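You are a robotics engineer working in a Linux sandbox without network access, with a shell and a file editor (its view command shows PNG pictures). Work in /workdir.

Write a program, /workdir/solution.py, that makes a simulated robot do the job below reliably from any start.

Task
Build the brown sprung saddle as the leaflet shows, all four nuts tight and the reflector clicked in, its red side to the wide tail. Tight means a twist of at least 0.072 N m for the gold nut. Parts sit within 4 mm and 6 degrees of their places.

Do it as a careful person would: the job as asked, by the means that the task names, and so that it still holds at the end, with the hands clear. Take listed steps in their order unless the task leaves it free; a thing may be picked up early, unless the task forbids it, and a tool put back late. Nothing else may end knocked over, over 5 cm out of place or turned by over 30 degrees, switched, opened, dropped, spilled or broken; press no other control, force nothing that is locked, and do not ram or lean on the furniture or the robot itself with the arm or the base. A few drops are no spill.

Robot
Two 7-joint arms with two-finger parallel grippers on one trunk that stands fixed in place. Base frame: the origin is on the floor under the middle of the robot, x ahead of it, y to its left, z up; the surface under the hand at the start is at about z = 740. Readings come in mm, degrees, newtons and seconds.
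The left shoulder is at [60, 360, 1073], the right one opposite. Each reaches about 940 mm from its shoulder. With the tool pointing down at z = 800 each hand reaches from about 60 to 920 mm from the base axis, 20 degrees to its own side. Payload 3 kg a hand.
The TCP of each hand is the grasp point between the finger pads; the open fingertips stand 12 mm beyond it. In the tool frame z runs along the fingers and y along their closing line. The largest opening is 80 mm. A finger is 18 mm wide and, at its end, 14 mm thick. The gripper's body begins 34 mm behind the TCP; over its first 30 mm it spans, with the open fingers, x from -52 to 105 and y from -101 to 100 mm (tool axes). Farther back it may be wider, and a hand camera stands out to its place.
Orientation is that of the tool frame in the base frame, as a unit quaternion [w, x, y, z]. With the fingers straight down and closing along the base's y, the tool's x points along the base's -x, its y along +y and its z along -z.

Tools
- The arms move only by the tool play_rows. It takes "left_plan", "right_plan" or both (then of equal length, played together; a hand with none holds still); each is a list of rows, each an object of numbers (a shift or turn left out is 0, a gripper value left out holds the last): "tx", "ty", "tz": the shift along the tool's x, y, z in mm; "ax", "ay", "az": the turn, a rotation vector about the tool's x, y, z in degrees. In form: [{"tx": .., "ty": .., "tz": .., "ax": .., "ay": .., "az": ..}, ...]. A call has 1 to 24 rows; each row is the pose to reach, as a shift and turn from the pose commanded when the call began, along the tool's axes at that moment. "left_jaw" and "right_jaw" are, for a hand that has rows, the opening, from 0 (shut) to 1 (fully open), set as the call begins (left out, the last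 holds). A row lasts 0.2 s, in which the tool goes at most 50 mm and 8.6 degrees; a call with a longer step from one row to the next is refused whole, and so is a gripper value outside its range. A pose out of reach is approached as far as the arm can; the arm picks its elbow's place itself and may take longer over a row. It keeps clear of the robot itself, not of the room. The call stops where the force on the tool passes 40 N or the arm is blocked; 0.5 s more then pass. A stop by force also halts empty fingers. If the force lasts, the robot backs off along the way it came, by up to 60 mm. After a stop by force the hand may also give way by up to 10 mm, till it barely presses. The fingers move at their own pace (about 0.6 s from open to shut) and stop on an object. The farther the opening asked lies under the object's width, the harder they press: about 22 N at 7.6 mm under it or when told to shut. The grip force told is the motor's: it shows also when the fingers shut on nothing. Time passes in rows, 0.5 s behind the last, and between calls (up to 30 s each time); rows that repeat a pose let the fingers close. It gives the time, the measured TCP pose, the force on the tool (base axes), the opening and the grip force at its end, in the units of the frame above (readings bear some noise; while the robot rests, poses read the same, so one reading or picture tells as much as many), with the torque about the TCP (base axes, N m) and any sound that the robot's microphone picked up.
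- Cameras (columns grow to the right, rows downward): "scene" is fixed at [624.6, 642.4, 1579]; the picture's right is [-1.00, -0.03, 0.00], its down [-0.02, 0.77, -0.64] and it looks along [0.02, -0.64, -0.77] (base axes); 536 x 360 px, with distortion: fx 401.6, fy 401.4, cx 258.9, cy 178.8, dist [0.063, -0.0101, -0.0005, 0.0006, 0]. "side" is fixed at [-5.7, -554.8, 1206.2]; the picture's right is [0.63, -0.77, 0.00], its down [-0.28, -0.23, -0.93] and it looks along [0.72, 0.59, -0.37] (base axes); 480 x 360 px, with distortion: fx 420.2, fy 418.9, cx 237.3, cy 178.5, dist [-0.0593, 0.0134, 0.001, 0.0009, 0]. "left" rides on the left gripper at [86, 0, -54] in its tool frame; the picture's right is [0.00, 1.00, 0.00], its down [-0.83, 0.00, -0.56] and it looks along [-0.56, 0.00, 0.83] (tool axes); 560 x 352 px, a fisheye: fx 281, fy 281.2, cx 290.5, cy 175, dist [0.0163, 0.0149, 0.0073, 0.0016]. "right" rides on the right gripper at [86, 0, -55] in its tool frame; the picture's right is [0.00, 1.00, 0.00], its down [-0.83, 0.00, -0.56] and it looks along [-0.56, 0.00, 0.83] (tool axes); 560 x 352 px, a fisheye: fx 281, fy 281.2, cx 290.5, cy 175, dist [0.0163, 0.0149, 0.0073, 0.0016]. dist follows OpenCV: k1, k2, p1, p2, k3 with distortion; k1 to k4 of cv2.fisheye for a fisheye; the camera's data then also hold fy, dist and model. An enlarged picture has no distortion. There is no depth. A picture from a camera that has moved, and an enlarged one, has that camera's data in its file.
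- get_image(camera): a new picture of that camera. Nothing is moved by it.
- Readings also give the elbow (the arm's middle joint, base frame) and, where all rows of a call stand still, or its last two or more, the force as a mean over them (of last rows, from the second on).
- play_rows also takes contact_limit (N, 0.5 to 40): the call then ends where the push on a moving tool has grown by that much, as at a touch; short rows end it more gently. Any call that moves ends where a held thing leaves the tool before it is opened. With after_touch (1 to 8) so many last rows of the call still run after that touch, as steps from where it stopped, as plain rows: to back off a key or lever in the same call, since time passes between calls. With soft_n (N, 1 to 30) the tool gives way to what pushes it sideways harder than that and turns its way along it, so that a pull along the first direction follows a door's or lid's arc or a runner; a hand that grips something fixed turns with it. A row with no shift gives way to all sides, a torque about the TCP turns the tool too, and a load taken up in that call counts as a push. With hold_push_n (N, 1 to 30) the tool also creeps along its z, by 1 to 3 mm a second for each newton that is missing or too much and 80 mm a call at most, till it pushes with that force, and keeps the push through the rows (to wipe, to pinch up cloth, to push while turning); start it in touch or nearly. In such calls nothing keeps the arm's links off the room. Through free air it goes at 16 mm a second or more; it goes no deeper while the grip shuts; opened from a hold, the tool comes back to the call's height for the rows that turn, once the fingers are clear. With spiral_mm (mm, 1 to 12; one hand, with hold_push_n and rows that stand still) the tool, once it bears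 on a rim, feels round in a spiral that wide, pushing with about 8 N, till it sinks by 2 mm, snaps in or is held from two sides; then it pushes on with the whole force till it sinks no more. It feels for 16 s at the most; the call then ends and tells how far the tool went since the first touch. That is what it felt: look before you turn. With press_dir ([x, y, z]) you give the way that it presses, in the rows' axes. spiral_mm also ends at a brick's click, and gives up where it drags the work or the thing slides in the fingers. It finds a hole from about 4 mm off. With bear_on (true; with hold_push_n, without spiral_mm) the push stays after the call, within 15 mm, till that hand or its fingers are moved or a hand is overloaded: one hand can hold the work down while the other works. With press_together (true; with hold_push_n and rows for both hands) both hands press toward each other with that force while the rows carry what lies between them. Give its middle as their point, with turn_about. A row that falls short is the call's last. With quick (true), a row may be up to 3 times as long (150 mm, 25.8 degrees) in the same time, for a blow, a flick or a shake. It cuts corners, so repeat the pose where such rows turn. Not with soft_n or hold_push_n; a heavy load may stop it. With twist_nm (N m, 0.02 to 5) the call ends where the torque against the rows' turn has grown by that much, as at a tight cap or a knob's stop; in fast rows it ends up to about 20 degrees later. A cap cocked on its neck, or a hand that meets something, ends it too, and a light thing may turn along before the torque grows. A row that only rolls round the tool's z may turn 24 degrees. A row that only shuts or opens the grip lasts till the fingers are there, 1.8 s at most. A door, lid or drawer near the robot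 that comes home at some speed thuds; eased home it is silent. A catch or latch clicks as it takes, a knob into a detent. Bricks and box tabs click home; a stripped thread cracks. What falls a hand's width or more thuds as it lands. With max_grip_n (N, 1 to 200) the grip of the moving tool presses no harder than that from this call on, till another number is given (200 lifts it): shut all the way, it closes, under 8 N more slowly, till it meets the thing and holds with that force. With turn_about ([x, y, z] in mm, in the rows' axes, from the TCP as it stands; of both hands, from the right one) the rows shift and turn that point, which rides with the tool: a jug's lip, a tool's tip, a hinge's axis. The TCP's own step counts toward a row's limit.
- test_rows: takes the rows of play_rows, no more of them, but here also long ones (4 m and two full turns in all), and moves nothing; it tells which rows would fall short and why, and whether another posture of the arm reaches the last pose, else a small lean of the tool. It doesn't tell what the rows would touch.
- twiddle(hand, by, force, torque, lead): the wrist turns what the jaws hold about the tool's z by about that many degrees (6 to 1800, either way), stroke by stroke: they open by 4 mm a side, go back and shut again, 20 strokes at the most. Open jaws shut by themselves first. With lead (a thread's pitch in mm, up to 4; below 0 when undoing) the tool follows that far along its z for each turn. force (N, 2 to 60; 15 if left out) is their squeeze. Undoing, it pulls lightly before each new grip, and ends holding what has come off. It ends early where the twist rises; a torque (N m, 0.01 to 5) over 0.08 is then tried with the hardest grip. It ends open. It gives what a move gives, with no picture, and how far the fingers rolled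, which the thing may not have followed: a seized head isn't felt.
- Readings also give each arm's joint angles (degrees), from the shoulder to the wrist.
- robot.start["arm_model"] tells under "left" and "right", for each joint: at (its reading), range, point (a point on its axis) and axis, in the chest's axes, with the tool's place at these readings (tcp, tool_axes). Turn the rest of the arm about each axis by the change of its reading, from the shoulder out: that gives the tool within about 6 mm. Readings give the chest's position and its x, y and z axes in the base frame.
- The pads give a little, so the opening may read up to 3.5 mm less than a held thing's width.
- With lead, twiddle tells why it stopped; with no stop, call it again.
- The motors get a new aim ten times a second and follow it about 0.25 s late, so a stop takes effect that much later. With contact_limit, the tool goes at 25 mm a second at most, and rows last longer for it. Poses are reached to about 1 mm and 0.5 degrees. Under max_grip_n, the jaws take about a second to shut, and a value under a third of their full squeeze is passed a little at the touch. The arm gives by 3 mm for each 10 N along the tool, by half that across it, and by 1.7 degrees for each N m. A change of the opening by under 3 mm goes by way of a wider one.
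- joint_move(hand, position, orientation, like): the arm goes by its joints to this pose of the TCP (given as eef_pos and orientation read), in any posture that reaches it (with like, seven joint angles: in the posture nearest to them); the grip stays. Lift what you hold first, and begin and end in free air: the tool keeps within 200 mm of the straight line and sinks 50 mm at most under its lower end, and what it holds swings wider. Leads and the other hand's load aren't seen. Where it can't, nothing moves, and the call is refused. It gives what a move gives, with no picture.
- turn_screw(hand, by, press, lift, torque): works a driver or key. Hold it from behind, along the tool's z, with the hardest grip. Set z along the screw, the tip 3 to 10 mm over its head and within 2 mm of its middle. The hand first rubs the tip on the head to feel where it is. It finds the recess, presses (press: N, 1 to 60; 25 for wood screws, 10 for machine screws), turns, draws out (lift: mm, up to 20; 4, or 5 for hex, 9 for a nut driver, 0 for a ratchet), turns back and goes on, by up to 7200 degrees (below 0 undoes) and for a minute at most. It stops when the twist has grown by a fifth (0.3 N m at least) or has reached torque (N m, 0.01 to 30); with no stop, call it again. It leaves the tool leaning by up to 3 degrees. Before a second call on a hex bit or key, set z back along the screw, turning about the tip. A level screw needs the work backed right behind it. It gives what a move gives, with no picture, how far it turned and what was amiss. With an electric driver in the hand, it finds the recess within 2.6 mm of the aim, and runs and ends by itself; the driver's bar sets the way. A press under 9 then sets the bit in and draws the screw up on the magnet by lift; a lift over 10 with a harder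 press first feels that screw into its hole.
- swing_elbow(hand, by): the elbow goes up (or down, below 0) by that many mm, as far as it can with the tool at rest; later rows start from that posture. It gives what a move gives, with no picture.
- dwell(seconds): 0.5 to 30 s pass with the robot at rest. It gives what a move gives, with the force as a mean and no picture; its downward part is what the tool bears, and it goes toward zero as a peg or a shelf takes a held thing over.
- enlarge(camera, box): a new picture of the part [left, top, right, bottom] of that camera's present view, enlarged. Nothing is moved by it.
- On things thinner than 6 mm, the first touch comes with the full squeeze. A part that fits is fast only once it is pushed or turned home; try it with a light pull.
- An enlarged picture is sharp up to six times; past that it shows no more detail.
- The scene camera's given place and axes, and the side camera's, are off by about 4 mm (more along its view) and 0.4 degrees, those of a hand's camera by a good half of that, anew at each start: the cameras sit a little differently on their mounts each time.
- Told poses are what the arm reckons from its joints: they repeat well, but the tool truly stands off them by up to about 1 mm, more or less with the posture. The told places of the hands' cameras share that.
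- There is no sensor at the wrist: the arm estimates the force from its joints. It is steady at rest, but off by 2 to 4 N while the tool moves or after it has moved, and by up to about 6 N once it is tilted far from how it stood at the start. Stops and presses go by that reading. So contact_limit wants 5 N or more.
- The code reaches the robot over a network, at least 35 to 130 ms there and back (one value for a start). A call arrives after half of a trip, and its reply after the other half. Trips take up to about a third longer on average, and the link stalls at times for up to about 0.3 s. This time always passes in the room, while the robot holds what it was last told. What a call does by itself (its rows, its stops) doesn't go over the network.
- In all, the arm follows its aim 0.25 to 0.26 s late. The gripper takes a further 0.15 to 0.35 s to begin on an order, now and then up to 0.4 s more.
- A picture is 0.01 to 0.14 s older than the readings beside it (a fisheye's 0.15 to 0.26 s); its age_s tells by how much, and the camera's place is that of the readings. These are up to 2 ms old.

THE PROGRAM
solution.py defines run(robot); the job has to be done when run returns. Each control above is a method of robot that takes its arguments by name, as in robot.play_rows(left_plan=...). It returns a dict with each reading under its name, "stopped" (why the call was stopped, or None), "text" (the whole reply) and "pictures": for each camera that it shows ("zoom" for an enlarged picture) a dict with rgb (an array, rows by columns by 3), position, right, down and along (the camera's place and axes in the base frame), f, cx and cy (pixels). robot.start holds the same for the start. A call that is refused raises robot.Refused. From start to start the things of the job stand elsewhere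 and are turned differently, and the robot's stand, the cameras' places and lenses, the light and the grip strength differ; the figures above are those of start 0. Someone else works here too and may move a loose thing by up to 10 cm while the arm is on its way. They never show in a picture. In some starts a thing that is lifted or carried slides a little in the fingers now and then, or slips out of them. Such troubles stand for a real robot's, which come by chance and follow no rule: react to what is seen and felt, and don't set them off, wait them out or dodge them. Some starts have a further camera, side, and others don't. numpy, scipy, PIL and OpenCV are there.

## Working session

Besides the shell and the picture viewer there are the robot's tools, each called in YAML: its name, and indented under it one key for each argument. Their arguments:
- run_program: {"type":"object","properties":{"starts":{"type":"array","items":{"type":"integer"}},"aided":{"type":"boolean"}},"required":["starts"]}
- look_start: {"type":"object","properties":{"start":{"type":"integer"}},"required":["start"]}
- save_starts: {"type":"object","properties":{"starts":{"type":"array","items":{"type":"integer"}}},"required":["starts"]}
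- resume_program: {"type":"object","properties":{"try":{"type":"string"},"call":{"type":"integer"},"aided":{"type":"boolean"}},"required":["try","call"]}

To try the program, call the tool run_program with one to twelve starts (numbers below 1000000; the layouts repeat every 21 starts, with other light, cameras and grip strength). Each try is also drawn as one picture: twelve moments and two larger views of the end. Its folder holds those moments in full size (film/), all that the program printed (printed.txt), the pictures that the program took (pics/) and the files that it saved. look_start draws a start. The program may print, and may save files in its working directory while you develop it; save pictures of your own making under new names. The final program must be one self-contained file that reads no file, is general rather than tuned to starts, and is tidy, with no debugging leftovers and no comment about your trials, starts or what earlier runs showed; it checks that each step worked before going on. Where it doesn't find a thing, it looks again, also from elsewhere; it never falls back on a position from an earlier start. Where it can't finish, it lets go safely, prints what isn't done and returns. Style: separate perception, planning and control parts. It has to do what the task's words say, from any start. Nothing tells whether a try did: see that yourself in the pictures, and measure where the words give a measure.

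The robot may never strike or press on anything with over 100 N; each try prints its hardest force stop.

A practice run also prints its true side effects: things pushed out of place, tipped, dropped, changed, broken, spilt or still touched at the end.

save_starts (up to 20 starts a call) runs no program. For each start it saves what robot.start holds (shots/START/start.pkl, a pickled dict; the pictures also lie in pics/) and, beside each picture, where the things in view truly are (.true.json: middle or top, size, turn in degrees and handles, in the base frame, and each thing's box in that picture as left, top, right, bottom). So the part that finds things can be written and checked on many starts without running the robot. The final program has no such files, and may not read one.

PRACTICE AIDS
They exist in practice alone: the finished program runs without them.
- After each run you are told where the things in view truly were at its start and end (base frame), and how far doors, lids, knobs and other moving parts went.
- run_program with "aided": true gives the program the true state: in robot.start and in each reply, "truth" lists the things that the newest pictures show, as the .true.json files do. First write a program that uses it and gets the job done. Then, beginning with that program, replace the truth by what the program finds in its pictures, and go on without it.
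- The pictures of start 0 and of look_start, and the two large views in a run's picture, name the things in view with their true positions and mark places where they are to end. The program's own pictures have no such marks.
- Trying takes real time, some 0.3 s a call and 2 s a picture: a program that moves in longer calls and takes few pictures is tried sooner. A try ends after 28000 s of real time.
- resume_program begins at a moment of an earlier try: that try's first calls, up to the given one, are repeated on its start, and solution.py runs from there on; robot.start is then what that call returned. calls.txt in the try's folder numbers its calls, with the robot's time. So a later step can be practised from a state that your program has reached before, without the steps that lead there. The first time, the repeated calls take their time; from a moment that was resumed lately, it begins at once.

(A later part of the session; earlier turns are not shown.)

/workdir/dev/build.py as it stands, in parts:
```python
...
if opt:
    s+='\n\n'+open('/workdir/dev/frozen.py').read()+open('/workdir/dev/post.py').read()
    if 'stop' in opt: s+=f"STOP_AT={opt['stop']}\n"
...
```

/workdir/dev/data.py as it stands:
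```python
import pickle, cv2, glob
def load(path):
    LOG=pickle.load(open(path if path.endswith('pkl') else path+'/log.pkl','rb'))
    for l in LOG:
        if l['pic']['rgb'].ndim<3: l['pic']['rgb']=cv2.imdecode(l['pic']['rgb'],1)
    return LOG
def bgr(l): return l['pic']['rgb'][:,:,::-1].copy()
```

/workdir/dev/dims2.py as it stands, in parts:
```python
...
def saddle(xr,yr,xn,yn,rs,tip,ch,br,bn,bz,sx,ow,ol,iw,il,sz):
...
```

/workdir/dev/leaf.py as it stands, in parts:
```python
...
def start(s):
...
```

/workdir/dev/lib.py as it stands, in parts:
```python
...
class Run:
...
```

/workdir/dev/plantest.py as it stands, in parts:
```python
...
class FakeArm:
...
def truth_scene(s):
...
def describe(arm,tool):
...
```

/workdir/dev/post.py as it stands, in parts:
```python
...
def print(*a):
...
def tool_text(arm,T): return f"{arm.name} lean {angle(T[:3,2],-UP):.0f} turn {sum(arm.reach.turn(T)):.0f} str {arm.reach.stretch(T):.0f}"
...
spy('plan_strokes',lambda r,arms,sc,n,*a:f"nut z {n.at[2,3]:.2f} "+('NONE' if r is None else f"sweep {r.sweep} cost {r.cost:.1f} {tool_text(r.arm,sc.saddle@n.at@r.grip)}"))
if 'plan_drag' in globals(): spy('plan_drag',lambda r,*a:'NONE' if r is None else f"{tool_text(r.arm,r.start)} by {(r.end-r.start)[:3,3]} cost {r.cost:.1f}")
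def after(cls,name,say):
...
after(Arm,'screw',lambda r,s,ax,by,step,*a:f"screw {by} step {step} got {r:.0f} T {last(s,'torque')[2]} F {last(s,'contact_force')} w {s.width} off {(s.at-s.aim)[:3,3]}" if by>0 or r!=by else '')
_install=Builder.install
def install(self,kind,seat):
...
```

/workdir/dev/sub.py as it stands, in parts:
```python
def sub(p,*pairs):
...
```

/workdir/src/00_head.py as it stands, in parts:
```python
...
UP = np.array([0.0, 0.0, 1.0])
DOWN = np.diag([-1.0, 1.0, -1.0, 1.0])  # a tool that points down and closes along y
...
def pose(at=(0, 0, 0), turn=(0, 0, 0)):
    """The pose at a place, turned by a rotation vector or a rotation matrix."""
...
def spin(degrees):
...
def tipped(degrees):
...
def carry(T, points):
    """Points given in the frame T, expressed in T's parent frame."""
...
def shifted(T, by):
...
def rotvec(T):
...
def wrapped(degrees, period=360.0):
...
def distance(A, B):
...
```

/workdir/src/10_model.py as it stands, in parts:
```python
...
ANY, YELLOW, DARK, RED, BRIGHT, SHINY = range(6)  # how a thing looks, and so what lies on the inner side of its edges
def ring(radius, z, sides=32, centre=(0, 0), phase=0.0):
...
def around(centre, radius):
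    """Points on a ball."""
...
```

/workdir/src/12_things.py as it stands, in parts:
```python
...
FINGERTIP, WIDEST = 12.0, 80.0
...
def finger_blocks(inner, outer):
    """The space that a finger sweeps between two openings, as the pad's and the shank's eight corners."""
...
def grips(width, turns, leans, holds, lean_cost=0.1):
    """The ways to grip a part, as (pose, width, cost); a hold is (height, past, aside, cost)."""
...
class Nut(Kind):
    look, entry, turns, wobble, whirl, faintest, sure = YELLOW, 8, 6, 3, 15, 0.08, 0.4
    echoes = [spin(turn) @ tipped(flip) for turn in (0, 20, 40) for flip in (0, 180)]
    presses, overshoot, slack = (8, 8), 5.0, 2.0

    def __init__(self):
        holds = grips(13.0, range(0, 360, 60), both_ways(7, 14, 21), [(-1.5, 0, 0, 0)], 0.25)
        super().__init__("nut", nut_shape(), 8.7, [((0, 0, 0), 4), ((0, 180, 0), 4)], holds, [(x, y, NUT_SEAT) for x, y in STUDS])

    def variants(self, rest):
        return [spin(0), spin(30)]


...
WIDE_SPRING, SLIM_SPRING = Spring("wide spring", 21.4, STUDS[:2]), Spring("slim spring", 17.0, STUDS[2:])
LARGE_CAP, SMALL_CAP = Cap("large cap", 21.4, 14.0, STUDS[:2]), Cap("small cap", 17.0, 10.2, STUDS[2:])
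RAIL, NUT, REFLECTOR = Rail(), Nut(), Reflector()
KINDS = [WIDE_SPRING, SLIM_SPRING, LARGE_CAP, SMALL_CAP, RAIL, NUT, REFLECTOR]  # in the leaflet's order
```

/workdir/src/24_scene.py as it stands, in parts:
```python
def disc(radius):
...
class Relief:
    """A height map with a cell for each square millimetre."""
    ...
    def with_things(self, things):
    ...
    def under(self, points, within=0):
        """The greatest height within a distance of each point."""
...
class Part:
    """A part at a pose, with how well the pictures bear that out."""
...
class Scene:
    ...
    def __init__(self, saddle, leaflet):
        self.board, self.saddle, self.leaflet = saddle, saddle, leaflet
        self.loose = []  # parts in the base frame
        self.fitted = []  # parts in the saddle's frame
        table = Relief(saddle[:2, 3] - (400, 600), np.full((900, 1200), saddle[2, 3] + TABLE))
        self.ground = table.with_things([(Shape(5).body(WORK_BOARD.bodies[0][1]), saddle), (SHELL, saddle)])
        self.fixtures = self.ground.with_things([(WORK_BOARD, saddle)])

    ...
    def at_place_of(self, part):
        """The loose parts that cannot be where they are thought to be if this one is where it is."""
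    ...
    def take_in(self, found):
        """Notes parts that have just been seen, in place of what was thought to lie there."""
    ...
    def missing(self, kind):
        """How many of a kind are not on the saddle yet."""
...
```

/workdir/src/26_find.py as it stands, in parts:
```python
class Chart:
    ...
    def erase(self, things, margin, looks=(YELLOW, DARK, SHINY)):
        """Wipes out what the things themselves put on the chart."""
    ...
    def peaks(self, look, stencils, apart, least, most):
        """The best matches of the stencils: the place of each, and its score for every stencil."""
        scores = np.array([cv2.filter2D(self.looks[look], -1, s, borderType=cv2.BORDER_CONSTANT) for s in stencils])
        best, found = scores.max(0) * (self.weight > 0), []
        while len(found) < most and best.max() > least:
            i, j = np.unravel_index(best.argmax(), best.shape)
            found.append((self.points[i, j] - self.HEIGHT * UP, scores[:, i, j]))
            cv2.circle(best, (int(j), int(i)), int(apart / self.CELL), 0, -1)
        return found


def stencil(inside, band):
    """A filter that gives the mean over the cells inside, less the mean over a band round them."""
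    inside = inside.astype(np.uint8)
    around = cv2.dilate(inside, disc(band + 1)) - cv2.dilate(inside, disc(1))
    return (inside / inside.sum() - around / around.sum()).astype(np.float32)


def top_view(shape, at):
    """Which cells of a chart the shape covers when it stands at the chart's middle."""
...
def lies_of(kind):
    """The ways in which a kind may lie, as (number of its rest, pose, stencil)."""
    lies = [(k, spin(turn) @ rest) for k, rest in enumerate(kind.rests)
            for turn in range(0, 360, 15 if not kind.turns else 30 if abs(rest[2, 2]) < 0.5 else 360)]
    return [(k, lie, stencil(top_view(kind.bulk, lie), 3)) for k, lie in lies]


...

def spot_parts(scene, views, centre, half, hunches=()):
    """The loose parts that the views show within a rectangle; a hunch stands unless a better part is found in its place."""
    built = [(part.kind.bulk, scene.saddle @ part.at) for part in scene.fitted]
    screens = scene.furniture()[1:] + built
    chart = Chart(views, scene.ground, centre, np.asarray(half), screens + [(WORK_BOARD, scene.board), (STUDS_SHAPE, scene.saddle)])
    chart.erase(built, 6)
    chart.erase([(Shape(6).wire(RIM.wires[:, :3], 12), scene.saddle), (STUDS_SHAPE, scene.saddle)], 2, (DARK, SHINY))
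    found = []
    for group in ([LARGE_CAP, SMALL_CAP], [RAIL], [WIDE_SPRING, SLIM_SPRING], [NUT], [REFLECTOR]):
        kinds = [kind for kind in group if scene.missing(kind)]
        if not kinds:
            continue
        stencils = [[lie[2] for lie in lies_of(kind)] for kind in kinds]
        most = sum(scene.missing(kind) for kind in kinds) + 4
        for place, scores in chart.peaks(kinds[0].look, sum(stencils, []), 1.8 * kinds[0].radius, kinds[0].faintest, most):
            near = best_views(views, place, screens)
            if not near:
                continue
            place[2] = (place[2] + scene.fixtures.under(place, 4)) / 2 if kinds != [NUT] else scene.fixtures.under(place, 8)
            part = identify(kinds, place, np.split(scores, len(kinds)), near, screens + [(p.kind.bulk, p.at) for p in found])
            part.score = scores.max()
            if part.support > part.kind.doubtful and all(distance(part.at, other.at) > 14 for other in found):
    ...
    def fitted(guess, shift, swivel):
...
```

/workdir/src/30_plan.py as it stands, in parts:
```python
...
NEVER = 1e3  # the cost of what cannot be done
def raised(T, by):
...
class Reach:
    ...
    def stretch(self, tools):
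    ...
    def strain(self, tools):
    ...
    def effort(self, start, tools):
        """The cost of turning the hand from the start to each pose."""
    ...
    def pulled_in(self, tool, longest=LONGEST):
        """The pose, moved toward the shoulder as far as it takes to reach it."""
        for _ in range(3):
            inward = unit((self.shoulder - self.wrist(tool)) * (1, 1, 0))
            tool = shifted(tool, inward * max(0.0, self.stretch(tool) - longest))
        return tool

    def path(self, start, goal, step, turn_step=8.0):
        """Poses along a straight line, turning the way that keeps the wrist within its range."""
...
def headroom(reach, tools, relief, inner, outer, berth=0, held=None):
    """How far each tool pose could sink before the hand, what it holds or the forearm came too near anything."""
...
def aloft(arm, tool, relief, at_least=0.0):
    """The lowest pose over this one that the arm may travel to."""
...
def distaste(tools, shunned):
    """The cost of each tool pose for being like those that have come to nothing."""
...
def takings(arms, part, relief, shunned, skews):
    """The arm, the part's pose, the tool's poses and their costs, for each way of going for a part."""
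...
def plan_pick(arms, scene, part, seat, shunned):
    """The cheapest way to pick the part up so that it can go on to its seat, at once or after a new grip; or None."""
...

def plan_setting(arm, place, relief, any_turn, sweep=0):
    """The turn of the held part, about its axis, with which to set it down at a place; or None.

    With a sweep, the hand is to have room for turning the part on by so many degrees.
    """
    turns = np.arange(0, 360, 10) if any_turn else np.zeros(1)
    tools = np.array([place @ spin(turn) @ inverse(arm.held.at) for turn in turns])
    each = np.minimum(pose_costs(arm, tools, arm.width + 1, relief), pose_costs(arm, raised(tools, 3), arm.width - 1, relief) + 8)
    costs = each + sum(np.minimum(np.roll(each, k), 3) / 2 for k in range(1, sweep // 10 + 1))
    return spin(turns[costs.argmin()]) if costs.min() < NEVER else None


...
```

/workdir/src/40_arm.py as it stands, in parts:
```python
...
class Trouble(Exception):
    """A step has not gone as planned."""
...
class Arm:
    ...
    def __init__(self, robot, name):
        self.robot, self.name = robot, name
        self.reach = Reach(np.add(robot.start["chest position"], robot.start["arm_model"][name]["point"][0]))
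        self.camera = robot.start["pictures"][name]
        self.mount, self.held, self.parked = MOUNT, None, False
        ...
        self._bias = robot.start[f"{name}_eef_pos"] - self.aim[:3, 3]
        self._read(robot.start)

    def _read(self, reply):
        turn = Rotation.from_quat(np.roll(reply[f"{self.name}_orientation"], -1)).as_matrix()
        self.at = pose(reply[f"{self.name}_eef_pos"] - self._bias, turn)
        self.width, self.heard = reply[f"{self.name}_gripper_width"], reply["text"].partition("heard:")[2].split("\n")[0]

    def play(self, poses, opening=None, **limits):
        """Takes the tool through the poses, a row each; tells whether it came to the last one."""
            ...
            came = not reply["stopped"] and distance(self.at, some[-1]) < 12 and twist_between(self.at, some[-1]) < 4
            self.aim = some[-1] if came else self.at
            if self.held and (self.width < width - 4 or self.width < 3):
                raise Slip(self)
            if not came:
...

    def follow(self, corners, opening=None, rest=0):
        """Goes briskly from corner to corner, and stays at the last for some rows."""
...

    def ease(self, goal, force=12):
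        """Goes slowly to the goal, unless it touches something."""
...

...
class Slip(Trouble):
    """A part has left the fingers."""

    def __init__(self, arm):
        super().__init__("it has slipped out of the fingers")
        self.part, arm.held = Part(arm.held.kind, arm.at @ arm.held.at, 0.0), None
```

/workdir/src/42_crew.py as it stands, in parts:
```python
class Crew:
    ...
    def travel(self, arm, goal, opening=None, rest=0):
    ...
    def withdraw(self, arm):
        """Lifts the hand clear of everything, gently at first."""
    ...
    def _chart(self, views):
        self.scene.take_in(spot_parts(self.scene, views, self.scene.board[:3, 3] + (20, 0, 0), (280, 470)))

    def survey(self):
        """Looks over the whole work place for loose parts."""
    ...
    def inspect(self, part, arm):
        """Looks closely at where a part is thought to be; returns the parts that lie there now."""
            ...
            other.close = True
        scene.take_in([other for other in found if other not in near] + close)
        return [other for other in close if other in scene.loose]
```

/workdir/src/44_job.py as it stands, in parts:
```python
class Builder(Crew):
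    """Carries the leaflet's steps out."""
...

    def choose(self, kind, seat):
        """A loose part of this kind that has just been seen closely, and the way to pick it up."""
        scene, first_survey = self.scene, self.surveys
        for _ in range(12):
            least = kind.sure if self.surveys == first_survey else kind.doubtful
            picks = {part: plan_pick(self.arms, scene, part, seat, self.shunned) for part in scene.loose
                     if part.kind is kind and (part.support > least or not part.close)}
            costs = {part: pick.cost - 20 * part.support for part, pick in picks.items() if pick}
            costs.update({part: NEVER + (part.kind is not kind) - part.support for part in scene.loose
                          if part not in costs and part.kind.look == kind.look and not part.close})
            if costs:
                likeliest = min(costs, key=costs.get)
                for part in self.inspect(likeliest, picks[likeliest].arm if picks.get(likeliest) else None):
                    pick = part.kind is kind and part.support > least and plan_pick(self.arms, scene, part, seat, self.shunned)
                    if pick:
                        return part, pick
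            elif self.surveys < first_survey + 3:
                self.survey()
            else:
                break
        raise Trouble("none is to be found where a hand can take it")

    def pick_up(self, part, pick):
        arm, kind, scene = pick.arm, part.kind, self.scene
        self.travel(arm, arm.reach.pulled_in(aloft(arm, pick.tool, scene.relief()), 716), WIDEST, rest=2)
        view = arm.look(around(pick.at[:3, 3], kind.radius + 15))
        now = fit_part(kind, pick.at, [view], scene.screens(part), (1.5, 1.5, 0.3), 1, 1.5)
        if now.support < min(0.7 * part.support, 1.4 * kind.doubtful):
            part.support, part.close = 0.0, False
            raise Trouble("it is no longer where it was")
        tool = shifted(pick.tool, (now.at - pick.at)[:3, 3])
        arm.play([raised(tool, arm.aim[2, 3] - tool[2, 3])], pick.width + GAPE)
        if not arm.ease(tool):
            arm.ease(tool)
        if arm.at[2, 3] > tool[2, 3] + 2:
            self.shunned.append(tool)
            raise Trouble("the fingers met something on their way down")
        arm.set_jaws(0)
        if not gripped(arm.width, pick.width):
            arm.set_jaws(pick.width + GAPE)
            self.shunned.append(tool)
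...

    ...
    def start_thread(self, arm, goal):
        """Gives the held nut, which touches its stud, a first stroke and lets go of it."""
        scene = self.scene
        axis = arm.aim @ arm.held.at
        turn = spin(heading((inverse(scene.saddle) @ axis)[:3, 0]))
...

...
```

View /workdir/view/y.png

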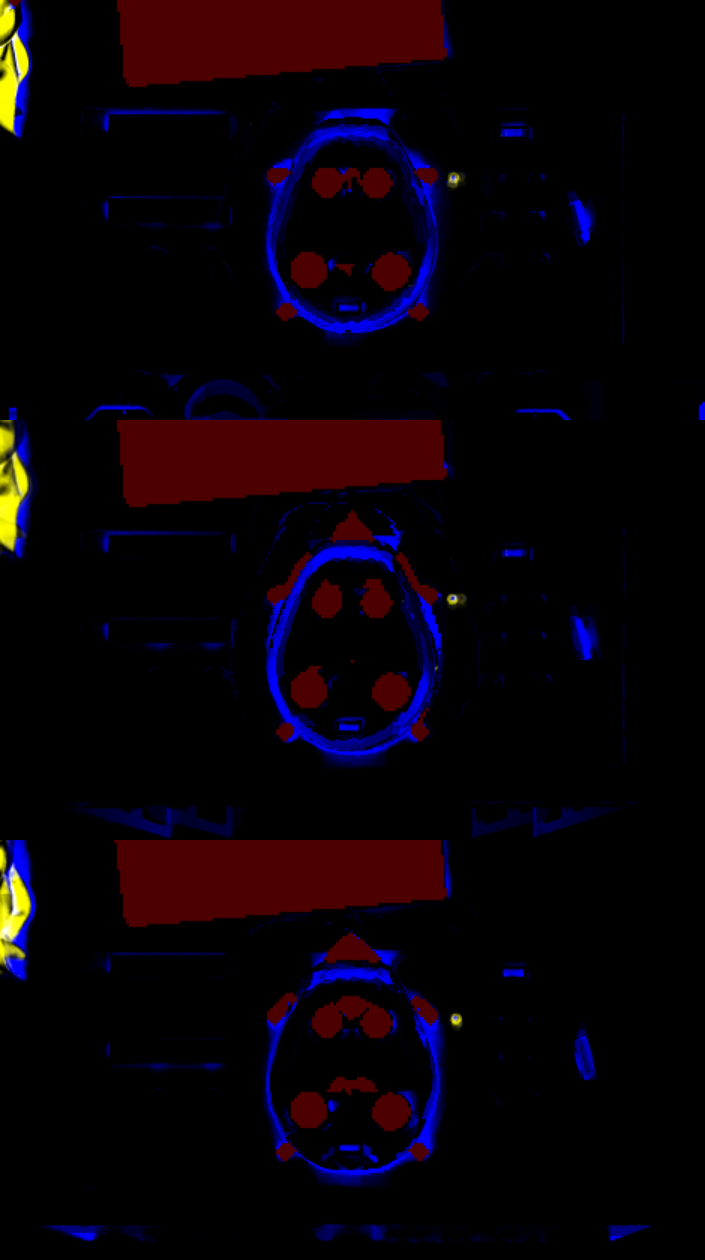

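View /workdir/view/y2.png

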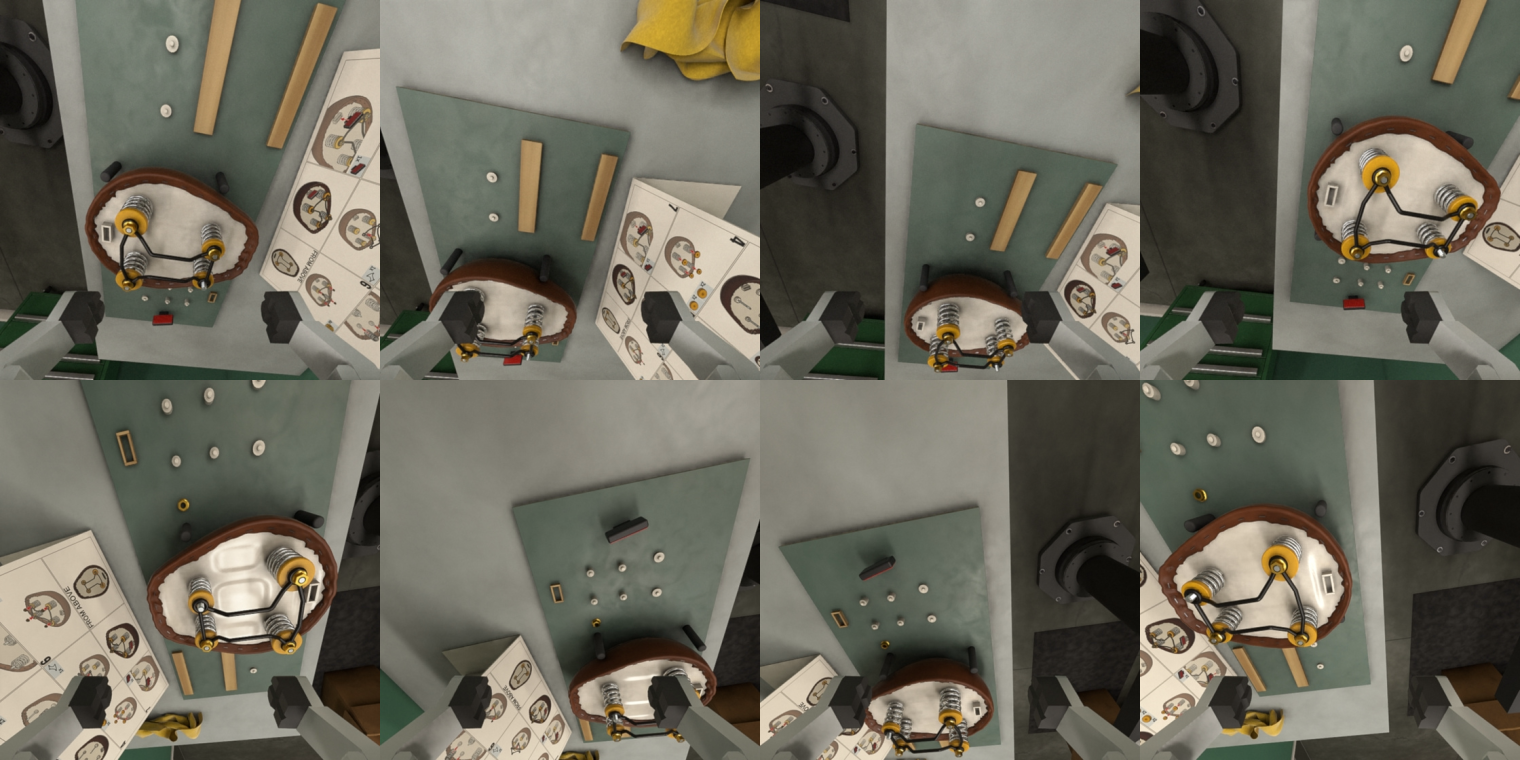

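```bash
cd /workdir && cp -r src src_016 && cat dev/sub.py && python3 - <<'EOF'
import sys; sys.path.insert(0,'dev')
from lib import *
R=Run('016_start7')
m=[m for m in R.moves if m[1]=='play_rows'][5]
print(m[3].keys())
import pickle
S=pickle.load(open('shots/0/start.pkl','rb')); print(S.keys())
sys.path.insert(0,'dev')
from plantest import *
for s in (2,8,10):
    sc=truth_scene(s)
    for p in sc.loose:
        d=p.at[:3,3]-sc.saddle[:3,3]
        if d[0]>150: print(s,p.kind.name,d,p.tilt,(sc.leaflet-sc.saddle)[:3,3])
EOF
```

```text
def sub(p,*pairs):
    p='/workdir/src/'+p.split('/')[-1]; s=open(p).read()
    for a,b in pairs:
        assert s.count(a)==1,(p,a,s.count(a))
        s=s.replace(a,b)
    open(p,'w').write(s)
dict_keys(['stopped', 'time', 'left_eef_pos', 'left_orientation', 'left_contact_force', 'left_torque', 'left_gripper_width', 'left_grip_force', 'left_joint angles', 'left_elbow', 'right_eef_pos', 'right_orientation', 'right_contact_force', 'right_torque', 'right_gripper_width', 'right_grip_force', 'right_joint angles', 'right_elbow', "left joints allow a turn about the tool's z of", 'chest position', 'chest axes'])
dict_keys(['stopped', 'text', 'time', 'left_eef_pos', 'left_orientation', 'left_contact_force', 'left_torque', 'left_gripper_width', 'left_grip_force', 'left_joint angles', 'left_elbow', 'right_eef_pos', 'right_orientation', 'right_contact_force', 'right_torque', 'right_gripper_width', 'right_grip_force', 'right_joint angles', 'right_elbow', 'chest position', 'chest axes', 'pictures', 'arm_model'])
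2 reflector [198.  81. -70.] 0 [239.91  71.51 -93.81]
8 small cap [172. -22. -81.] 20 [245.68  42.09 -92.43]
8 reflector [ 153. -215.  -58.] 0 [245.68  42.09 -92.43]
10 large cap [184.  87. -84.] 0 [267.33  60.76 -90.33]
10 small cap [ 172. -303.  -81.] 20 [267.33  60.76 -90.33]
```

```bash
cd /workdir && python3 - <<'EOF'
import sys; sys.path.insert(0,'dev')
from sub import sub
sub('12_things.py',
('''    look, entry, turns, wobble, whirl, faintest, sure = YELLOW, 8, 6, 3, 15, 0.08, 0.4
''','''    look, entry, turns, wobble, whirl, faintest, sure = YELLOW, 8, 24, 3, 15, 0.08, 0.4
'''),
('''        holds = grips(13.0, range(0, 360, 60), both_ways(7, 14, 21), [(-1.5, 0, 0, 0)], 0.25)
''','''        holds = []
        for turn in range(0, 360, 15):
            off_flats = abs(wrapped(turn, 60))
            width, cost = 13.0 * np.cos(np.radians(30 - off_flats)) / np.cos(np.radians(30)), 7 * (off_flats > 0)
            holds += grips(width, [turn], both_ways(7, 14, 21, 28, 35, 42), [(-1.5, 0, 0, cost), (0.5, 0, 0, cost + 4)], 0.25)
'''))
sub('24_scene.py',
('''        self.fitted = []  # parts in the saddle's frame
''','''        self.fitted = []  # parts in the saddle's frame
        self.decoys = []  # what seemed to be parts from afar, but not from close by
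'''))
sub('26_find.py',
('''borderType=cv2.BORDER_CONSTANT) for s in stencils])''','''borderType=cv2.BORDER_REPLICATE) for s in stencils])'''),
('''def stencil(inside, band):
    """A filter that gives the mean over the cells inside, less the mean over a band round them."""''',
'''def stencil(inside, band, weight=1):
    """A filter that gives the mean over the cells inside, less the weighted mean over a band round them."""'''),
('''(inside / inside.sum() - around / around.sum())''','''(inside / inside.sum() - weight * around / around.sum())'''),
('''stencil(top_view(kind.bulk, lie), 3)) for''','''stencil(top_view(kind.bulk, lie), 3, 2 if kind.look == YELLOW else 1)) for'''),
('''def spot_parts(scene, views, centre, half, hunches=()):''','''def spot_parts(scene, views, centre, half, hunches=(), decoys=()):'''),
('''    found = []
    for group in''','''    for decoy in decoys:
        chart.erase([(decoy.kind.bulk, decoy.at)], 6, [decoy.kind.look])
    found = []
    for group in'''),
('''        most = sum(scene.missing(kind) for kind in kinds) + 4''','''        most = sum(scene.missing(kind) for kind in kinds) + 5'''))
sub('30_plan.py',
('''def plan_setting(arm, place''','''class Drag:
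    """A way to slide a part along under one fingertip."""

    def __init__(self, arm, opening, tool, shift, cost):
        self.arm, self.opening, self.tool, self.shift, self.cost = arm, opening, tool, shift, cost


def slides(part, relief):
    """The level shifts that a part can make without running into anything."""
    corners = carry(part.at, part.kind.bulk.corners())
    ceiling = np.maximum(corners[:, 2], relief.under(corners, 2)) + 3
    for way in ring(1, 0, 12):
        for length in range(5, 121, 5):
            if (relief.under(corners + length * way) > ceiling).any():
                break
            if length % 30 == 0:
                yield length * way


def touches(top, opening):
    """Tool poses in which the lowest corner of one pad lies on a point."""
    return np.array([pose(top) @ spin(turn) @ tipped(lean) @ pose(turn=(roll, 0, 0)) @ DOWN
                     @ pose((8 * np.sign(lean), np.sign(roll) * (opening / 2 + 13), -FINGERTIP))
                     for turn in range(0, 360, 10) for lean in both_ways(12, 24, 36) for roll in both_ways(6, 15, 24, 33)[1:]])


def plan_drag(arms, scene, part, shunned):
    """The best way to slide a part that no hand can grip to a place where one can; or None."""
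    relief, place = scene.relief(part), part.at[:3, 3]
    top = np.r_[place[:2], scene.relief().under(place, 7)]
    ends = []
    for shift in slides(part, relief):
        fall = min(0.0, relief.under(place + shift, 7) - relief.under(place, 7))
        ways = takings(arms, Part(part.kind, shifted(part.at, shift + fall * UP)), relief, (), [(0, 0, 0)])
        ends.append((shift, min([25] + [costs.min() for *_, costs in ways]) + np.linalg.norm(shift) / 40))
    drags = []
    for arm, opening in itertools.product(arms, (0, WIDEST)):
        tools = touches(top, opening)
        first = arm.reach.strain(tools) + arm.reach.effort(arm.aim, tools) + distaste(tools, shunned) + 4 * (1 + tools[:, 2, 2])
        free = (first < NEVER) & (headroom(arm.reach, raised(tools, -3), relief, opening, opening) > 0)
        for shift, last in ends if free.any() else ():
            along_way = np.array([shifted(tools[free], s * shift - 3 * UP) for s in np.linspace(0, 1, 7)])
            costs = first[free] + arm.reach.strain(along_way[-1]) + last
            for berth, cost in ((0, NEVER), (4, 3)):
                room = headroom(arm.reach, along_way, relief, opening, opening, berth).reshape(7, -1)
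                costs += cost * (room.min(0) < 0)
            drags.append(Drag(arm, opening, tools[free][costs.argmin()], shift, costs.min()))
    return min((drag for drag in drags if drag.cost < NEVER), key=lambda drag: drag.cost, default=None)


def plan_setting(arm, place'''))
sub('40_arm.py',
('''        self._read(robot.start)

''','''        self._read(robot.start)
        self.posture, self.trail = self.joints, [self.aim]

'''),
('''        self.at = pose(reply[f"{self.name}_eef_pos"] - self._bias, turn)
''','''        self.at = pose(reply[f"{self.name}_eef_pos"] - self._bias, turn)
        self.joints = np.array(reply[f"{self.name}_joint angles"])
'''),
('''            self.aim = some[-1] if came else self.at
''','''            self.aim = some[-1] if came else self.at
            self.trail = (self.trail + some[:1 + np.argmin([distance(self.at, T) for T in some])])[-5:]
'''),
('''    def ease(self, goal, force=12):''','''    def is_wound_up(self):
        """Whether the joints that roll have drifted far from the first posture."""
        return np.abs(self.joints - self.posture)[[0, 2, 4]].max() > 100

    def unwind(self):
        """Rises, and goes by its joints to its parking place in the first posture."""
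        goal = self.reach.parking
        self.follow([self.reach.pulled_in(raised(self.aim, max(0.0, goal[2, 3] - self.aim[2, 3])))])
        self._read(self.robot.joint_move(hand=self.name, position=(goal[:3, 3] + self._bias).tolist(), like=self.posture.tolist(),
                                         orientation=np.roll(Rotation.from_matrix(goal[:3, :3]).as_quat(), 1).tolist()))
        self.aim = self.at

    def ease(self, goal, force=12):'''),
('''    """A part has left the fingers."""''','''    """A part has left the fingers; that is felt a few rows late."""'''),
('''Part(arm.held.kind, arm.at @ arm.held.at, 0.0), None''','''Part(arm.held.kind, arm.trail[0] @ arm.held.at, 0.0), None'''))
sub('42_crew.py',
('''        for _ in range(3):
            corners =''','''        for attempt in range(3):
            if arm.is_wound_up() and (attempt or not arm.held):
                arm.unwind()
            corners ='''),
('''        self.scene.take_in(spot_parts(self.scene, views, self.scene.board[:3, 3] + (20, 0, 0), (280, 470)))''',
'''        scene = self.scene
        scene.take_in(spot_parts(scene, views, scene.board[:3, 3] + (20, 0, 0), (280, 470), decoys=scene.decoys))'''),
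('''        scene.take_in([other for other in found if other not in near] + close)
''','''        scene.take_in([other for other in found if other not in near] + close)
        if part.support and not part.close and not scene.at_place_of(part):
            scene.decoys.append(part)
'''))
s=open('src/44_job.py').read()
a=s.index('    def choose(self, kind, seat):'); b=s.index('    def pick_up(self')
s=s[:a]+'''    def choose(self, kind, seat):
        """A loose part of this kind that has just been seen closely, and the way to pick it up."""
        scene, first_survey, stuck = self.scene, self.surveys, []
        for _ in range(16):
            least = kind.sure if self.surveys < first_survey + 2 else kind.doubtful
            lead, arm = self.likeliest(kind, seat, least, stuck)
            if lead is not None:
                seen = [part for part in self.inspect(lead, arm) if part.kind is kind and part.support > least]
                for part in sorted(seen, key=lambda part: -part.support):
                    pick = plan_pick(self.arms, scene, part, seat, self.shunned)
                    if pick:
                        return part, pick
                stuck += [part for part in seen if not self.drag(part)]
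            elif self.surveys < first_survey + 3:
                self.survey()
            else:
                break
        scene.decoys.clear()
        raise Trouble("none is to be found where a hand can take it")

    def likeliest(self, kind, seat, least, stuck):
        """The loose part that is most worth a close look in the search for a kind, and the arm that might take it."""
        leads = [(2 * NEVER, None, None)]
        for part in self.scene.loose:
            if part.kind is kind and (part.support > least or not part.close) and part not in stuck:
                pick = plan_pick(self.arms, self.scene, part, seat, self.shunned)
                leads.append((min(pick.cost if pick else NEVER, 12) - 40 * (part.support or kind.sure), part, pick and pick.arm))
            elif part.kind.look == kind.look and self.scene.missing(part.kind) and not part.close:
                leads.append((NEVER - part.support, part, None))
        return min(leads, key=lambda lead: lead[0])[1:]

    def drag(self, part):
        """Slides a part toward a place where it can be gripped; tells whether there was a way to try that."""
        scene, drag = self.scene, plan_drag(self.arms, self.scene, part, self.shunned)
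        if drag is None:
            return False
        arm = drag.arm
        self.shunned.append(drag.tool)
        self.travel(arm, arm.reach.pulled_in(aloft(arm, drag.tool, scene.relief()), 716), drag.opening, rest=4)
        arm.follow([raised(drag.tool, arm.aim[2, 3] - drag.tool[2, 3])])
        if arm.ease(raised(drag.tool, 2)) or arm.ease(raised(drag.tool, 2)):
            arm.ease(raised(drag.tool, -7), 7)
            start = raised(drag.tool, arm.at[2, 3] - drag.tool[2, 3] - 1.5)
            arm.play([start] + arm.reach.path(start, shifted(start, drag.shift), 5), contact_limit=25)
            part.at = shifted(part.at, (arm.at - start)[:3, 3] * (0.8, 0.8, 0))
        part.support, part.close = 0.0, False
        self.withdraw(arm)
        return True

'''+s[b:]
open('src/44_job.py','w').write(s)
p=open('dev/post.py').read()
p=p.replace('''f"{tool_text(r.arm,r.start)} by {(r.end-r.start)[:3,3]} cost {r.cost:.1f}")''','''f"{tool_text(r.arm,r.tool)} open {r.opening} by {r.shift} cost {r.cost:.1f}")''')
p=p.replace("_install=Builder.install","after(Arm,'unwind',lambda r,s:f'UNWOUND {s.joints} off {(s.at-s.reach.parking)[:3,3]}')\n_install=Builder.install")
open('dev/post.py','w').write(p)
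EOF
cat > dev/dragtest.py <<'EOF'
import sys; sys.path.insert(0,'dev')
from plantest import *
t=touches(np.zeros(3),80)
pads=np.vstack([finger_blocks(80,80)[0],finger_blocks(80,80)[0]*(1,-1,1)])
print('lowest',np.percentile([carry(T,pads)[:,2].min() for T in t],[0,50,100]))
for s in (2,8,10):
    sc=truth_scene(s); arms=[FakeArm('left',1),FakeArm('right',-1)]
    for kind in KINDS:
        for seat in kind.seats:
            P=[p for p in sc.loose if p.kind is kind]
            if not P: continue
            p=min(P,key=lambda p:p.at[0,3])
            if p.at[0,3]-sc.saddle[0,3]>150 and plan_pick(arms,sc,p,seat,[]) is None:
                t0=time.time(); d=plan_drag(arms,sc,p,[])
                print(s,kind.name,None if d is None else (d.arm.name,describe(d.arm,d.tool),d.opening,d.shift,d.cost),time.time()-t0)
                if d:
                    p.at=shifted(p.at,d.shift); k=plan_pick(arms,sc,p,seat,[]); print('   then',k and (k.cost,describe(k.arm,k.tool),k.spare is not None))
            sc.loose.remove(p); sc.fitted.append(Part(kind,seat))
EOF
python3 dev/dragtest.py
```

```text
lowest [-1.03 -0.66 -0.1 ]
2 reflector ('left', 'lean 47 turn -181 str 708', 0, array([  0., 120.,   0.]), np.float64(14.88833828440172)) 1.331566572189331
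   then (np.float64(10.243962349178348), 'lean 30 turn -177 str 696', True)
8 small cap None 1.587106704711914
10 large cap None 1.395453691482544
```

```bash
cd /workdir && cat > dev/dragtest2.py <<'EOF'
import sys; sys.path.insert(0,'dev')
from plantest import *
ims=[]
for s,kind in ((2,REFLECTOR),(8,SMALL_CAP),(10,LARGE_CAP)):
    sc=truth_scene(s); arms=[FakeArm('left',1),FakeArm('right',-1)]
    for k in KINDS[:KINDS.index(kind)]:
        sc.loose=[p for p in sc.loose if p.kind is not k]; sc.fitted+=[Part(k,seat) for seat in k.seats]
    p=max((p for p in sc.loose if p.kind is kind),key=lambda p:p.at[0,3]-abs(p.at[1,3]-sc.saddle[1,3]))
    relief=sc.relief(p); place=p.at[:3,3]; top=np.r_[place[:2],sc.relief().under(place,7)]
    print(s,sc.saddle[:3,3],place,top,rotvec(sc.leaflet),[x.round() for x in slides(p,relief)])
    for arm in arms:
        for o in (0,80):
            T=touches(top,o); st=arm.reach.strain(T)<NEVER; h=headroom(arm.reach,raised(T,-3),relief,o,o)
            print(arm.name,o,st.sum(),(h>0).sum(),(st&(h>0)).sum(),'best room',h[st].max() if st.any() else None,'least stretch',arm.reach.stretch(T[h>0]).min() if (h>0).any() else None)
    H=sc.relief().heights[350:800,300:900]; ims.append(cv2.applyColorMap(np.clip((H-740)*2,0,255).astype(np.uint8)[::-1,::-1].copy(),cv2.COLORMAP_TURBO))
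cv2.imwrite('view/r.png',np.hstack(ims))
EOF
python3 dev/dragtest2.py; ls shots/8/pics
```

```text
2 [690. -50. 830.] [888.  31. 760.] [888.  31. 780.] [-0.05  0.25 -1.38] [array([30.,  0.,  0.]), array([26., 15.,  0.]), array([15., 26.,  0.]), array([30., 52.,  0.]), array([ 0., 30.,  0.]), array([ 0., 60.,  0.]), array([ 0., 90.,  0.]), array([  0., 120.,   0.]), array([-15.,  26.,   0.]), array([-30.,  52.,   0.]), array([-26.,  15.,   0.]), array([-30.,   0.,   0.]), array([-26., -15.,   0.]), array([-15., -26.,   0.]), array([-30., -52.,   0.]), array([ -0., -30.,   0.]), array([ -0., -60.,   0.]), array([ -0., -90.,   0.]), array([  -0., -120.,    0.]), array([ 15., -26.,   0.]), array([ 30., -52.,   0.]), array([ 26., -15.,   0.])]
left 0 19 164 2 best room 3.1709220329375967 least stretch 708.3564531422627
left 80 45 297 0 best room -12.903222249192027 least stretch 728.3218859082672
right 0 0 158 0 best room None least stretch 776.7480921480517
right 80 0 282 0 best room None least stretch 778.6533653615866
8 [ 640. -100.  830.] [ 812. -122.  749.] [ 812.   -122.    757.93] [-0.01  0.1   2.83] [array([30.,  0.,  0.]), array([60.,  0.,  0.]), array([26., 15.,  0.]), array([52., 30.,  0.]), array([15., 26.,  0.]), array([30., 52.,  0.]), array([45., 78.,  0.]), array([ 0., 30.,  0.]), array([ 0., 60.,  0.]), array([ 0., 90.,  0.]), array([  0., 120.,   0.]), array([ -0., -30.,   0.]), array([ -0., -60.,   0.]), array([ -0., -90.,   0.]), array([  -0., -120.,    0.]), array([ 15., -26.,   0.]), array([ 30., -52.,   0.]), array([ 45., -78.,   0.]), array([  60., -104.,    0.]), array([ 26., -15.,   0.]), array([ 52., -30.,   0.])]
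left 0 0 3 0 best room None least stretch 938.9816123956169
left 80 6 57 0 best room -65.4608154296875 least stretch 833.9397529637711
right 0 802 3 0 best room -13.26397705078125 least stretch 748.61776743415
right 80 821 57 2 best room 3.9990234375 least stretch 698.4818388365721
10 [690.   0. 830.] [874.  87. 746.] [874.  87. 752.] [-0.04  0.27 -0.91] [array([30.,  0.,  0.]), array([60.,  0.,  0.]), array([26., 15.,  0.]), array([52., 30.,  0.]), array([15., 26.,  0.]), array([30., 52.,  0.]), array([45., 78.,  0.]), array([ 60., 104.,   0.]), array([ 0., 30.,  0.]), array([ 0., 60.,  0.]), array([ 0., 90.,  0.]), array([  0., 120.,   0.]), array([ -0., -30.,   0.]), array([ -0., -60.,   0.]), array([ -0., -90.,   0.]), array([  -0., -120.,    0.]), array([ 15., -26.,   0.]), array([ 30., -52.,   0.]), array([ 45., -78.,   0.]), array([  60., -104.,    0.]), array([ 26., -15.,   0.]), array([ 52., -30.,   0.])]
left 0 219 71 0 best room -10.4697265625 least stretch 731.8888180168332
left 80 180 221 0 best room -10.44366455078125 least stretch 720.7682175976993
right 0 0 69 0 best room None least stretch 822.1913559640412
right 80 0 211 0 best room None least stretch 808.9811962131473
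000_left.json
000_left.png
000_left.true.json
000_right.json
000_right.png
000_right.true.json
000_scene.json
000_scene.png
000_scene.true.json
000_side.json
000_side.png
000_side.true.json
```

View /workdir/view/r.png

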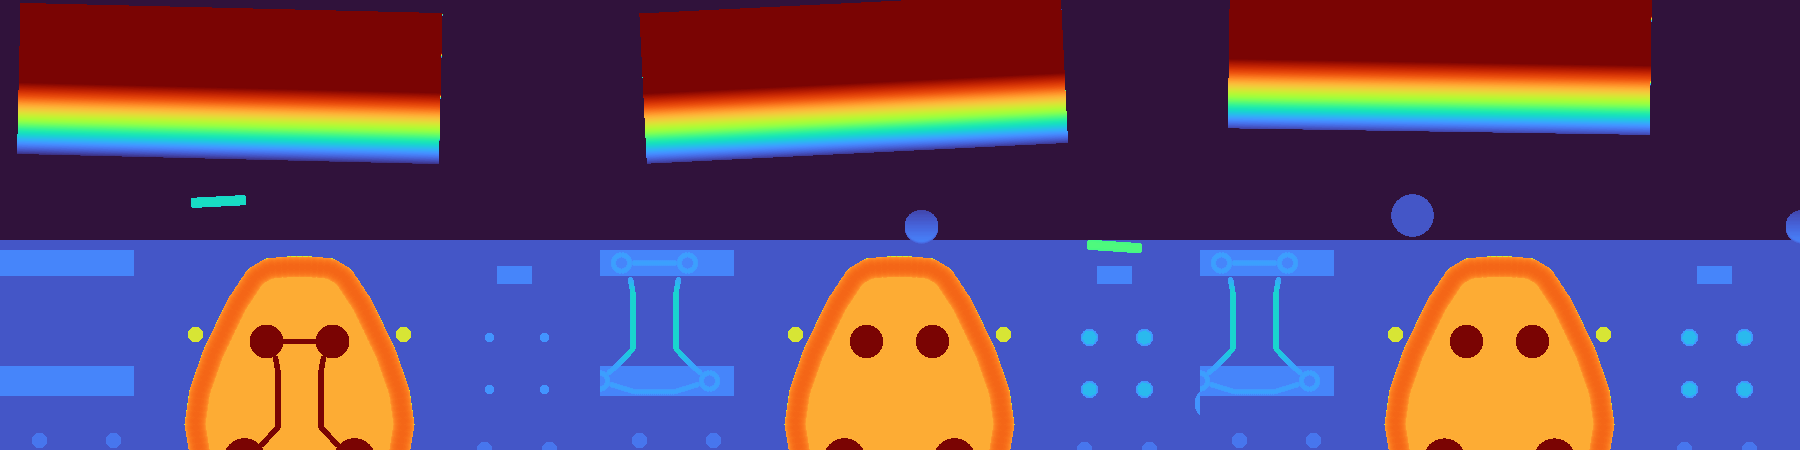

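```bash
cd /workdir && python3 - <<'EOF'
s=open('src/30_plan.py').read()
a=s.index('def touches(top'); b=s.index('def plan_setting(arm')
s=s[:a]+'''def touches(part, opening, count=30000):
    """Tool poses of all sorts in which the lowest corner of a pad lies well within the part's top."""
    random, place, size = np.random.default_rng(0), part.at[:3, 3], int(part.kind.radius) + 12
    own = Relief(place - size, np.zeros((2 * size, 2 * size))).with_things([(part.kind.bulk, part.at)])
    cells = np.argwhere(cv2.erode(np.uint8(own.heights > 0), disc(4)))
    cells = cells[random.integers(len(cells), size=count)]
    angles = random.uniform((-180, -45, -35), (180, 45, 35), (count, 3))
    corners = np.c_[-8 * np.sign(angles[:, 1]), -np.sign(angles[:, 2]) * (opening / 2 + 13), np.full(count, FINGERTIP)]
    tools = np.tile(pose(), (count, 1, 1))
    tools[:, :3, :3] = Rotation.from_euler("ZYX", angles, degrees=True).as_matrix() @ DOWN[:3, :3]
    tools[:, :3, 3] = np.c_[own.corner + cells, own.heights[tuple(cells.T)]] - np.einsum("nij,nj->ni", tools[:, :3, :3], corners)
    return tools


def plan_drag(arms, scene, part, shunned):
    """The best way to slide a part that no hand can grip to a place where one can, or toward it; or None."""
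    relief, place, ends, drags = scene.relief(part), part.at[:3, 3], [], []
    for shift in slides(part, relief):
        fall = min(0.0, relief.under(place + shift, 7) - relief.under(place, 7))
        ways = takings(arms, Part(part.kind, shifted(part.at, shift + fall * UP)), relief, (), [(0, 0, 0)])
        ends += [(shift, costs.min() + np.linalg.norm(shift) / 40) for *_, costs in ways]
    shares = np.linspace(0, 1, 7)
    for arm, opening in itertools.product(arms, (0, WIDEST)):
        tools = touches(part, opening)
        tools = tools[arm.reach.strain(tools) < NEVER][:4000]
        tools = tools[headroom(arm.reach, raised(tools, -2), relief, opening, opening) > 0][:150]
        first = arm.reach.strain(tools) + arm.reach.effort(arm.aim, tools) + distaste(tools, shunned) + 4 * (1 + tools[:, 2, 2])
        for shift, last in sorted(ends, key=lambda end: end[1])[:20 * bool(len(tools))]:
            way = np.array([shifted(tools, share * shift - 2 * UP) for share in shares])
            free, roomy = (headroom(arm.reach, way, relief, opening, opening, berth).reshape(way.shape[:2]) > 0 for berth in (0, 4))
            got = shares[np.cumprod(free & (arm.reach.strain(way) < NEVER), axis=0).sum(0) - 1]
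            costs = first + last + 20 * (1 - got) + 4 * (1 - roomy.mean(0)) + NEVER * (got * np.linalg.norm(shift) < 14)
            k = costs.argmin()
            drags.append(Drag(arm, opening, tools[k], got[k] * shift, costs[k]))
    return min((drag for drag in drags if drag.cost < NEVER), key=lambda drag: drag.cost, default=None)


'''+s[b:]
open('src/30_plan.py','w').write(s)
EOF
cat > dev/dragtest.py <<'EOF'
import sys; sys.path.insert(0,'dev')
from plantest import *
for s in (2,8,10):
    sc=truth_scene(s); arms=[FakeArm('left',1),FakeArm('right',-1)]
    for kind in KINDS:
        for seat in kind.seats:
            P=[p for p in sc.loose if p.kind is kind]
            if not P: continue
            p=min(P,key=lambda p:p.at[0,3]-abs(p.at[1,3]-sc.saddle[1,3])/10)
            for again in range(4):
              if p.at[0,3]-sc.saddle[0,3]>150 and plan_pick(arms,sc,p,seat,[]) is None:
                t0=time.time(); d=plan_drag(arms,sc,p,[])
                print(s,kind.name,None if d is None else (d.arm.name,describe(d.arm,d.tool),d.opening,d.shift,d.cost),time.time()-t0)
                if d is None: break
                pads=np.vstack([finger_blocks(d.opening,d.opening)[0],finger_blocks(d.opening,d.opening)[0]*(1,-1,1)]); P=carry(d.tool,pads); print('   low',P[P[:,2].argmin()]-p.at[:3,3])
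                p.at=shifted(p.at,d.shift); k=plan_pick(arms,sc,p,seat,[]); print('   then',k and (k.cost,describe(k.arm,k.tool),k.spare is not None))
            sc.loose.remove(p); sc.fitted.append(Part(kind,seat))
EOF
python3 dev/dragtest.py
```

```text
2 reflector ('left', 'lean 31 turn 1 str 702', 80.0, array([  0., 120.,   0.]), np.float64(10.993415775521122)) 0.4153320789337158
   low [-2.82 21.   19.43]
   then (np.float64(10.243962349178348), 'lean 30 turn -177 str 696', True)
8 small cap ('right', 'lean 38 turn -28 str 707', 80.0, array([ -0., -60.,   0.]), np.float64(25.297010587375837)) 1.0060882568359375
   low [-4.6  -7.07  7.37]
   then None
8 small cap ('right', 'lean 11 turn 0 str 681', 80.0, array([ 30.  , -51.96,   0.  ]), np.float64(6.590912964212325)) 1.6864855289459229
   low [ 0.   -6.03  5.77]
   then (np.float64(7.406610736697694), 'lean 8 turn -1 str 689', False)
10 large cap ('left', 'lean 23 turn -165 str 710', 80.0, array([ 0., 90.,  0.]), np.float64(10.74900655190213)) 0.7398326396942139
   low [11.37  3.81  5.55]
   then (np.float64(6.11346735430385), 'lean 21 turn -5 str 694', False)
```

```bash
cd /workdir && python3 - <<'EOF'
import sys; sys.path.insert(0,'dev')
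from sub import sub
sub('30_plan.py',('''    cells = np.argwhere(cv2.erode(np.uint8(own.heights > 0), disc(4)))
''','''    inset = cv2.distanceTransform(np.uint8(own.heights > 0), cv2.DIST_L2, 3)
    cells = np.argwhere(inset >= min(5, inset.max() - 0.5))
'''))
EOF
cat > dev/cover.py <<'EOF'
import sys; sys.path.insert(0,'dev')
from plantest import *
s=int(sys.argv[1]); kind={'nut':NUT,'cap':SMALL_CAP,'lcap':LARGE_CAP,'refl':REFLECTOR,'spring':SLIM_SPRING}[sys.argv[2]]; rest=int(sys.argv[3]); step=int(sys.argv[4])
sc=truth_scene(s); arms=[FakeArm('left',1),FakeArm('right',-1)]
for k in KINDS[:KINDS.index(kind)]:
    sc.loose=[p for p in sc.loose if p.kind is not k]; sc.fitted+=[Part(k,seat) for seat in k.seats]
sc.loose=[p for p in sc.loose if p.kind is not kind]
rel=sc.relief(); rng=np.random.default_rng(0)
for x in range(150,-151,-step):
    line=f'{x:5d} '
    for y in range(10,-181,-step):
        at=sc.saddle[:3,3]+(x,y,0); z=sc.ground.under(at)
        p=Part(kind,pose((*at[:2],z))@spin(rng.uniform(0,360))@kind.rests[rest])
        C=carry(p.at,kind.bulk.corners())
        if (rel.under(C)>C[:,2]+2).any(): line+='  #  '; continue
        sc.loose.append(p); k=plan_pick(arms,sc,p,kind.seats[0],[])
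        if k: line+=f'{k.cost:3.0f}'+('s ' if k.spare is not None else '  ')
        else: line+='  d  ' if plan_drag(arms,sc,p,[]) else '  X  '
        sc.loose.remove(p)
    print(line,flush=True)
EOF
export OMP_NUM_THREADS=1; (timeout 500 python3 dev/cover.py 7 nut 0 20 > /tmp/c1.txt &  timeout 500 python3 dev/cover.py 0 cap 0 20 > /tmp/c2.txt; wait); cat /tmp/c1.txt; echo; cat /tmp/c2.txt
```

```text
  150   #    #    #    X    X    X    d    d   26s  18s 
  130   d    d    d    #    X    X    d    d   26s  23s 
  110   X    X    #   17s   #    X    d   26s  18s   9  
   90   X    X    X    #   15s   X    d   23s  14s   6  
   70   X    X    #    #   12s   #    #   18s  14s  15s 
   50   #    #    #    #    #    3    #   24s  14s   5  
   30   #    #    #    d    d    6    #   19s  16s   5  
   10   #    #    #    d   24s   #    #   26s  16s   5  
  -10   #    #    #    d   26s   #    #   20s  19s   9  
  -30   #    X    #    #    d    #    #   29s  22s   8  
  -50   X    X    #    #    #    #    #    d   17s   #  
  -70   #    #    #    #    #    9    #   23s  15s  16s 
  -90   X    X    X    X    #    #    d   22s  14s   3  
 -110   #    #    X    #    6    #    d   17s   6    3  
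 -130   2    5    2    #    #    #   19s  13s   3    3  
 -150   #    #    X   29s  22s  17s  14s  13s   2    3  

  150   #    #    #    #    X    d    d    d    #    7  
  130   7    9    7    #    #    d    d    #    #    #  
  110   #    #    #    3    #    d   11    5    #    #  
   90   X    X    #    #    3    #    d    6    9    8  
   70   #    #    #    #    4    #    #    9    6    #  
   50   #    #    #    #    #    3    #    d    5    #  
   30   9    9    #    #    #    3    #    d    8    6  
   10   2    2    3    8   10s   #    #   12s   9s   #  
  -10   2    2    2    4    d    #    #    #   10   11  
  -30   8    8    9    #    #    #    #    #    9    8  
  -50   7    8    #    #    #    #    #   15s   8    #  
  -70  10s  11s   #    #    #    #    #   11s   6    4  
  -90   #    #    X    #    #    2    #    8    5    4  
 -110   #    #    #    #    2    #    #    7    3    2  
 -130   2    2    2    #    #    #    8    4    2    2  
 -150   #    #    #    #    9s   8    5    4    2    2  
```

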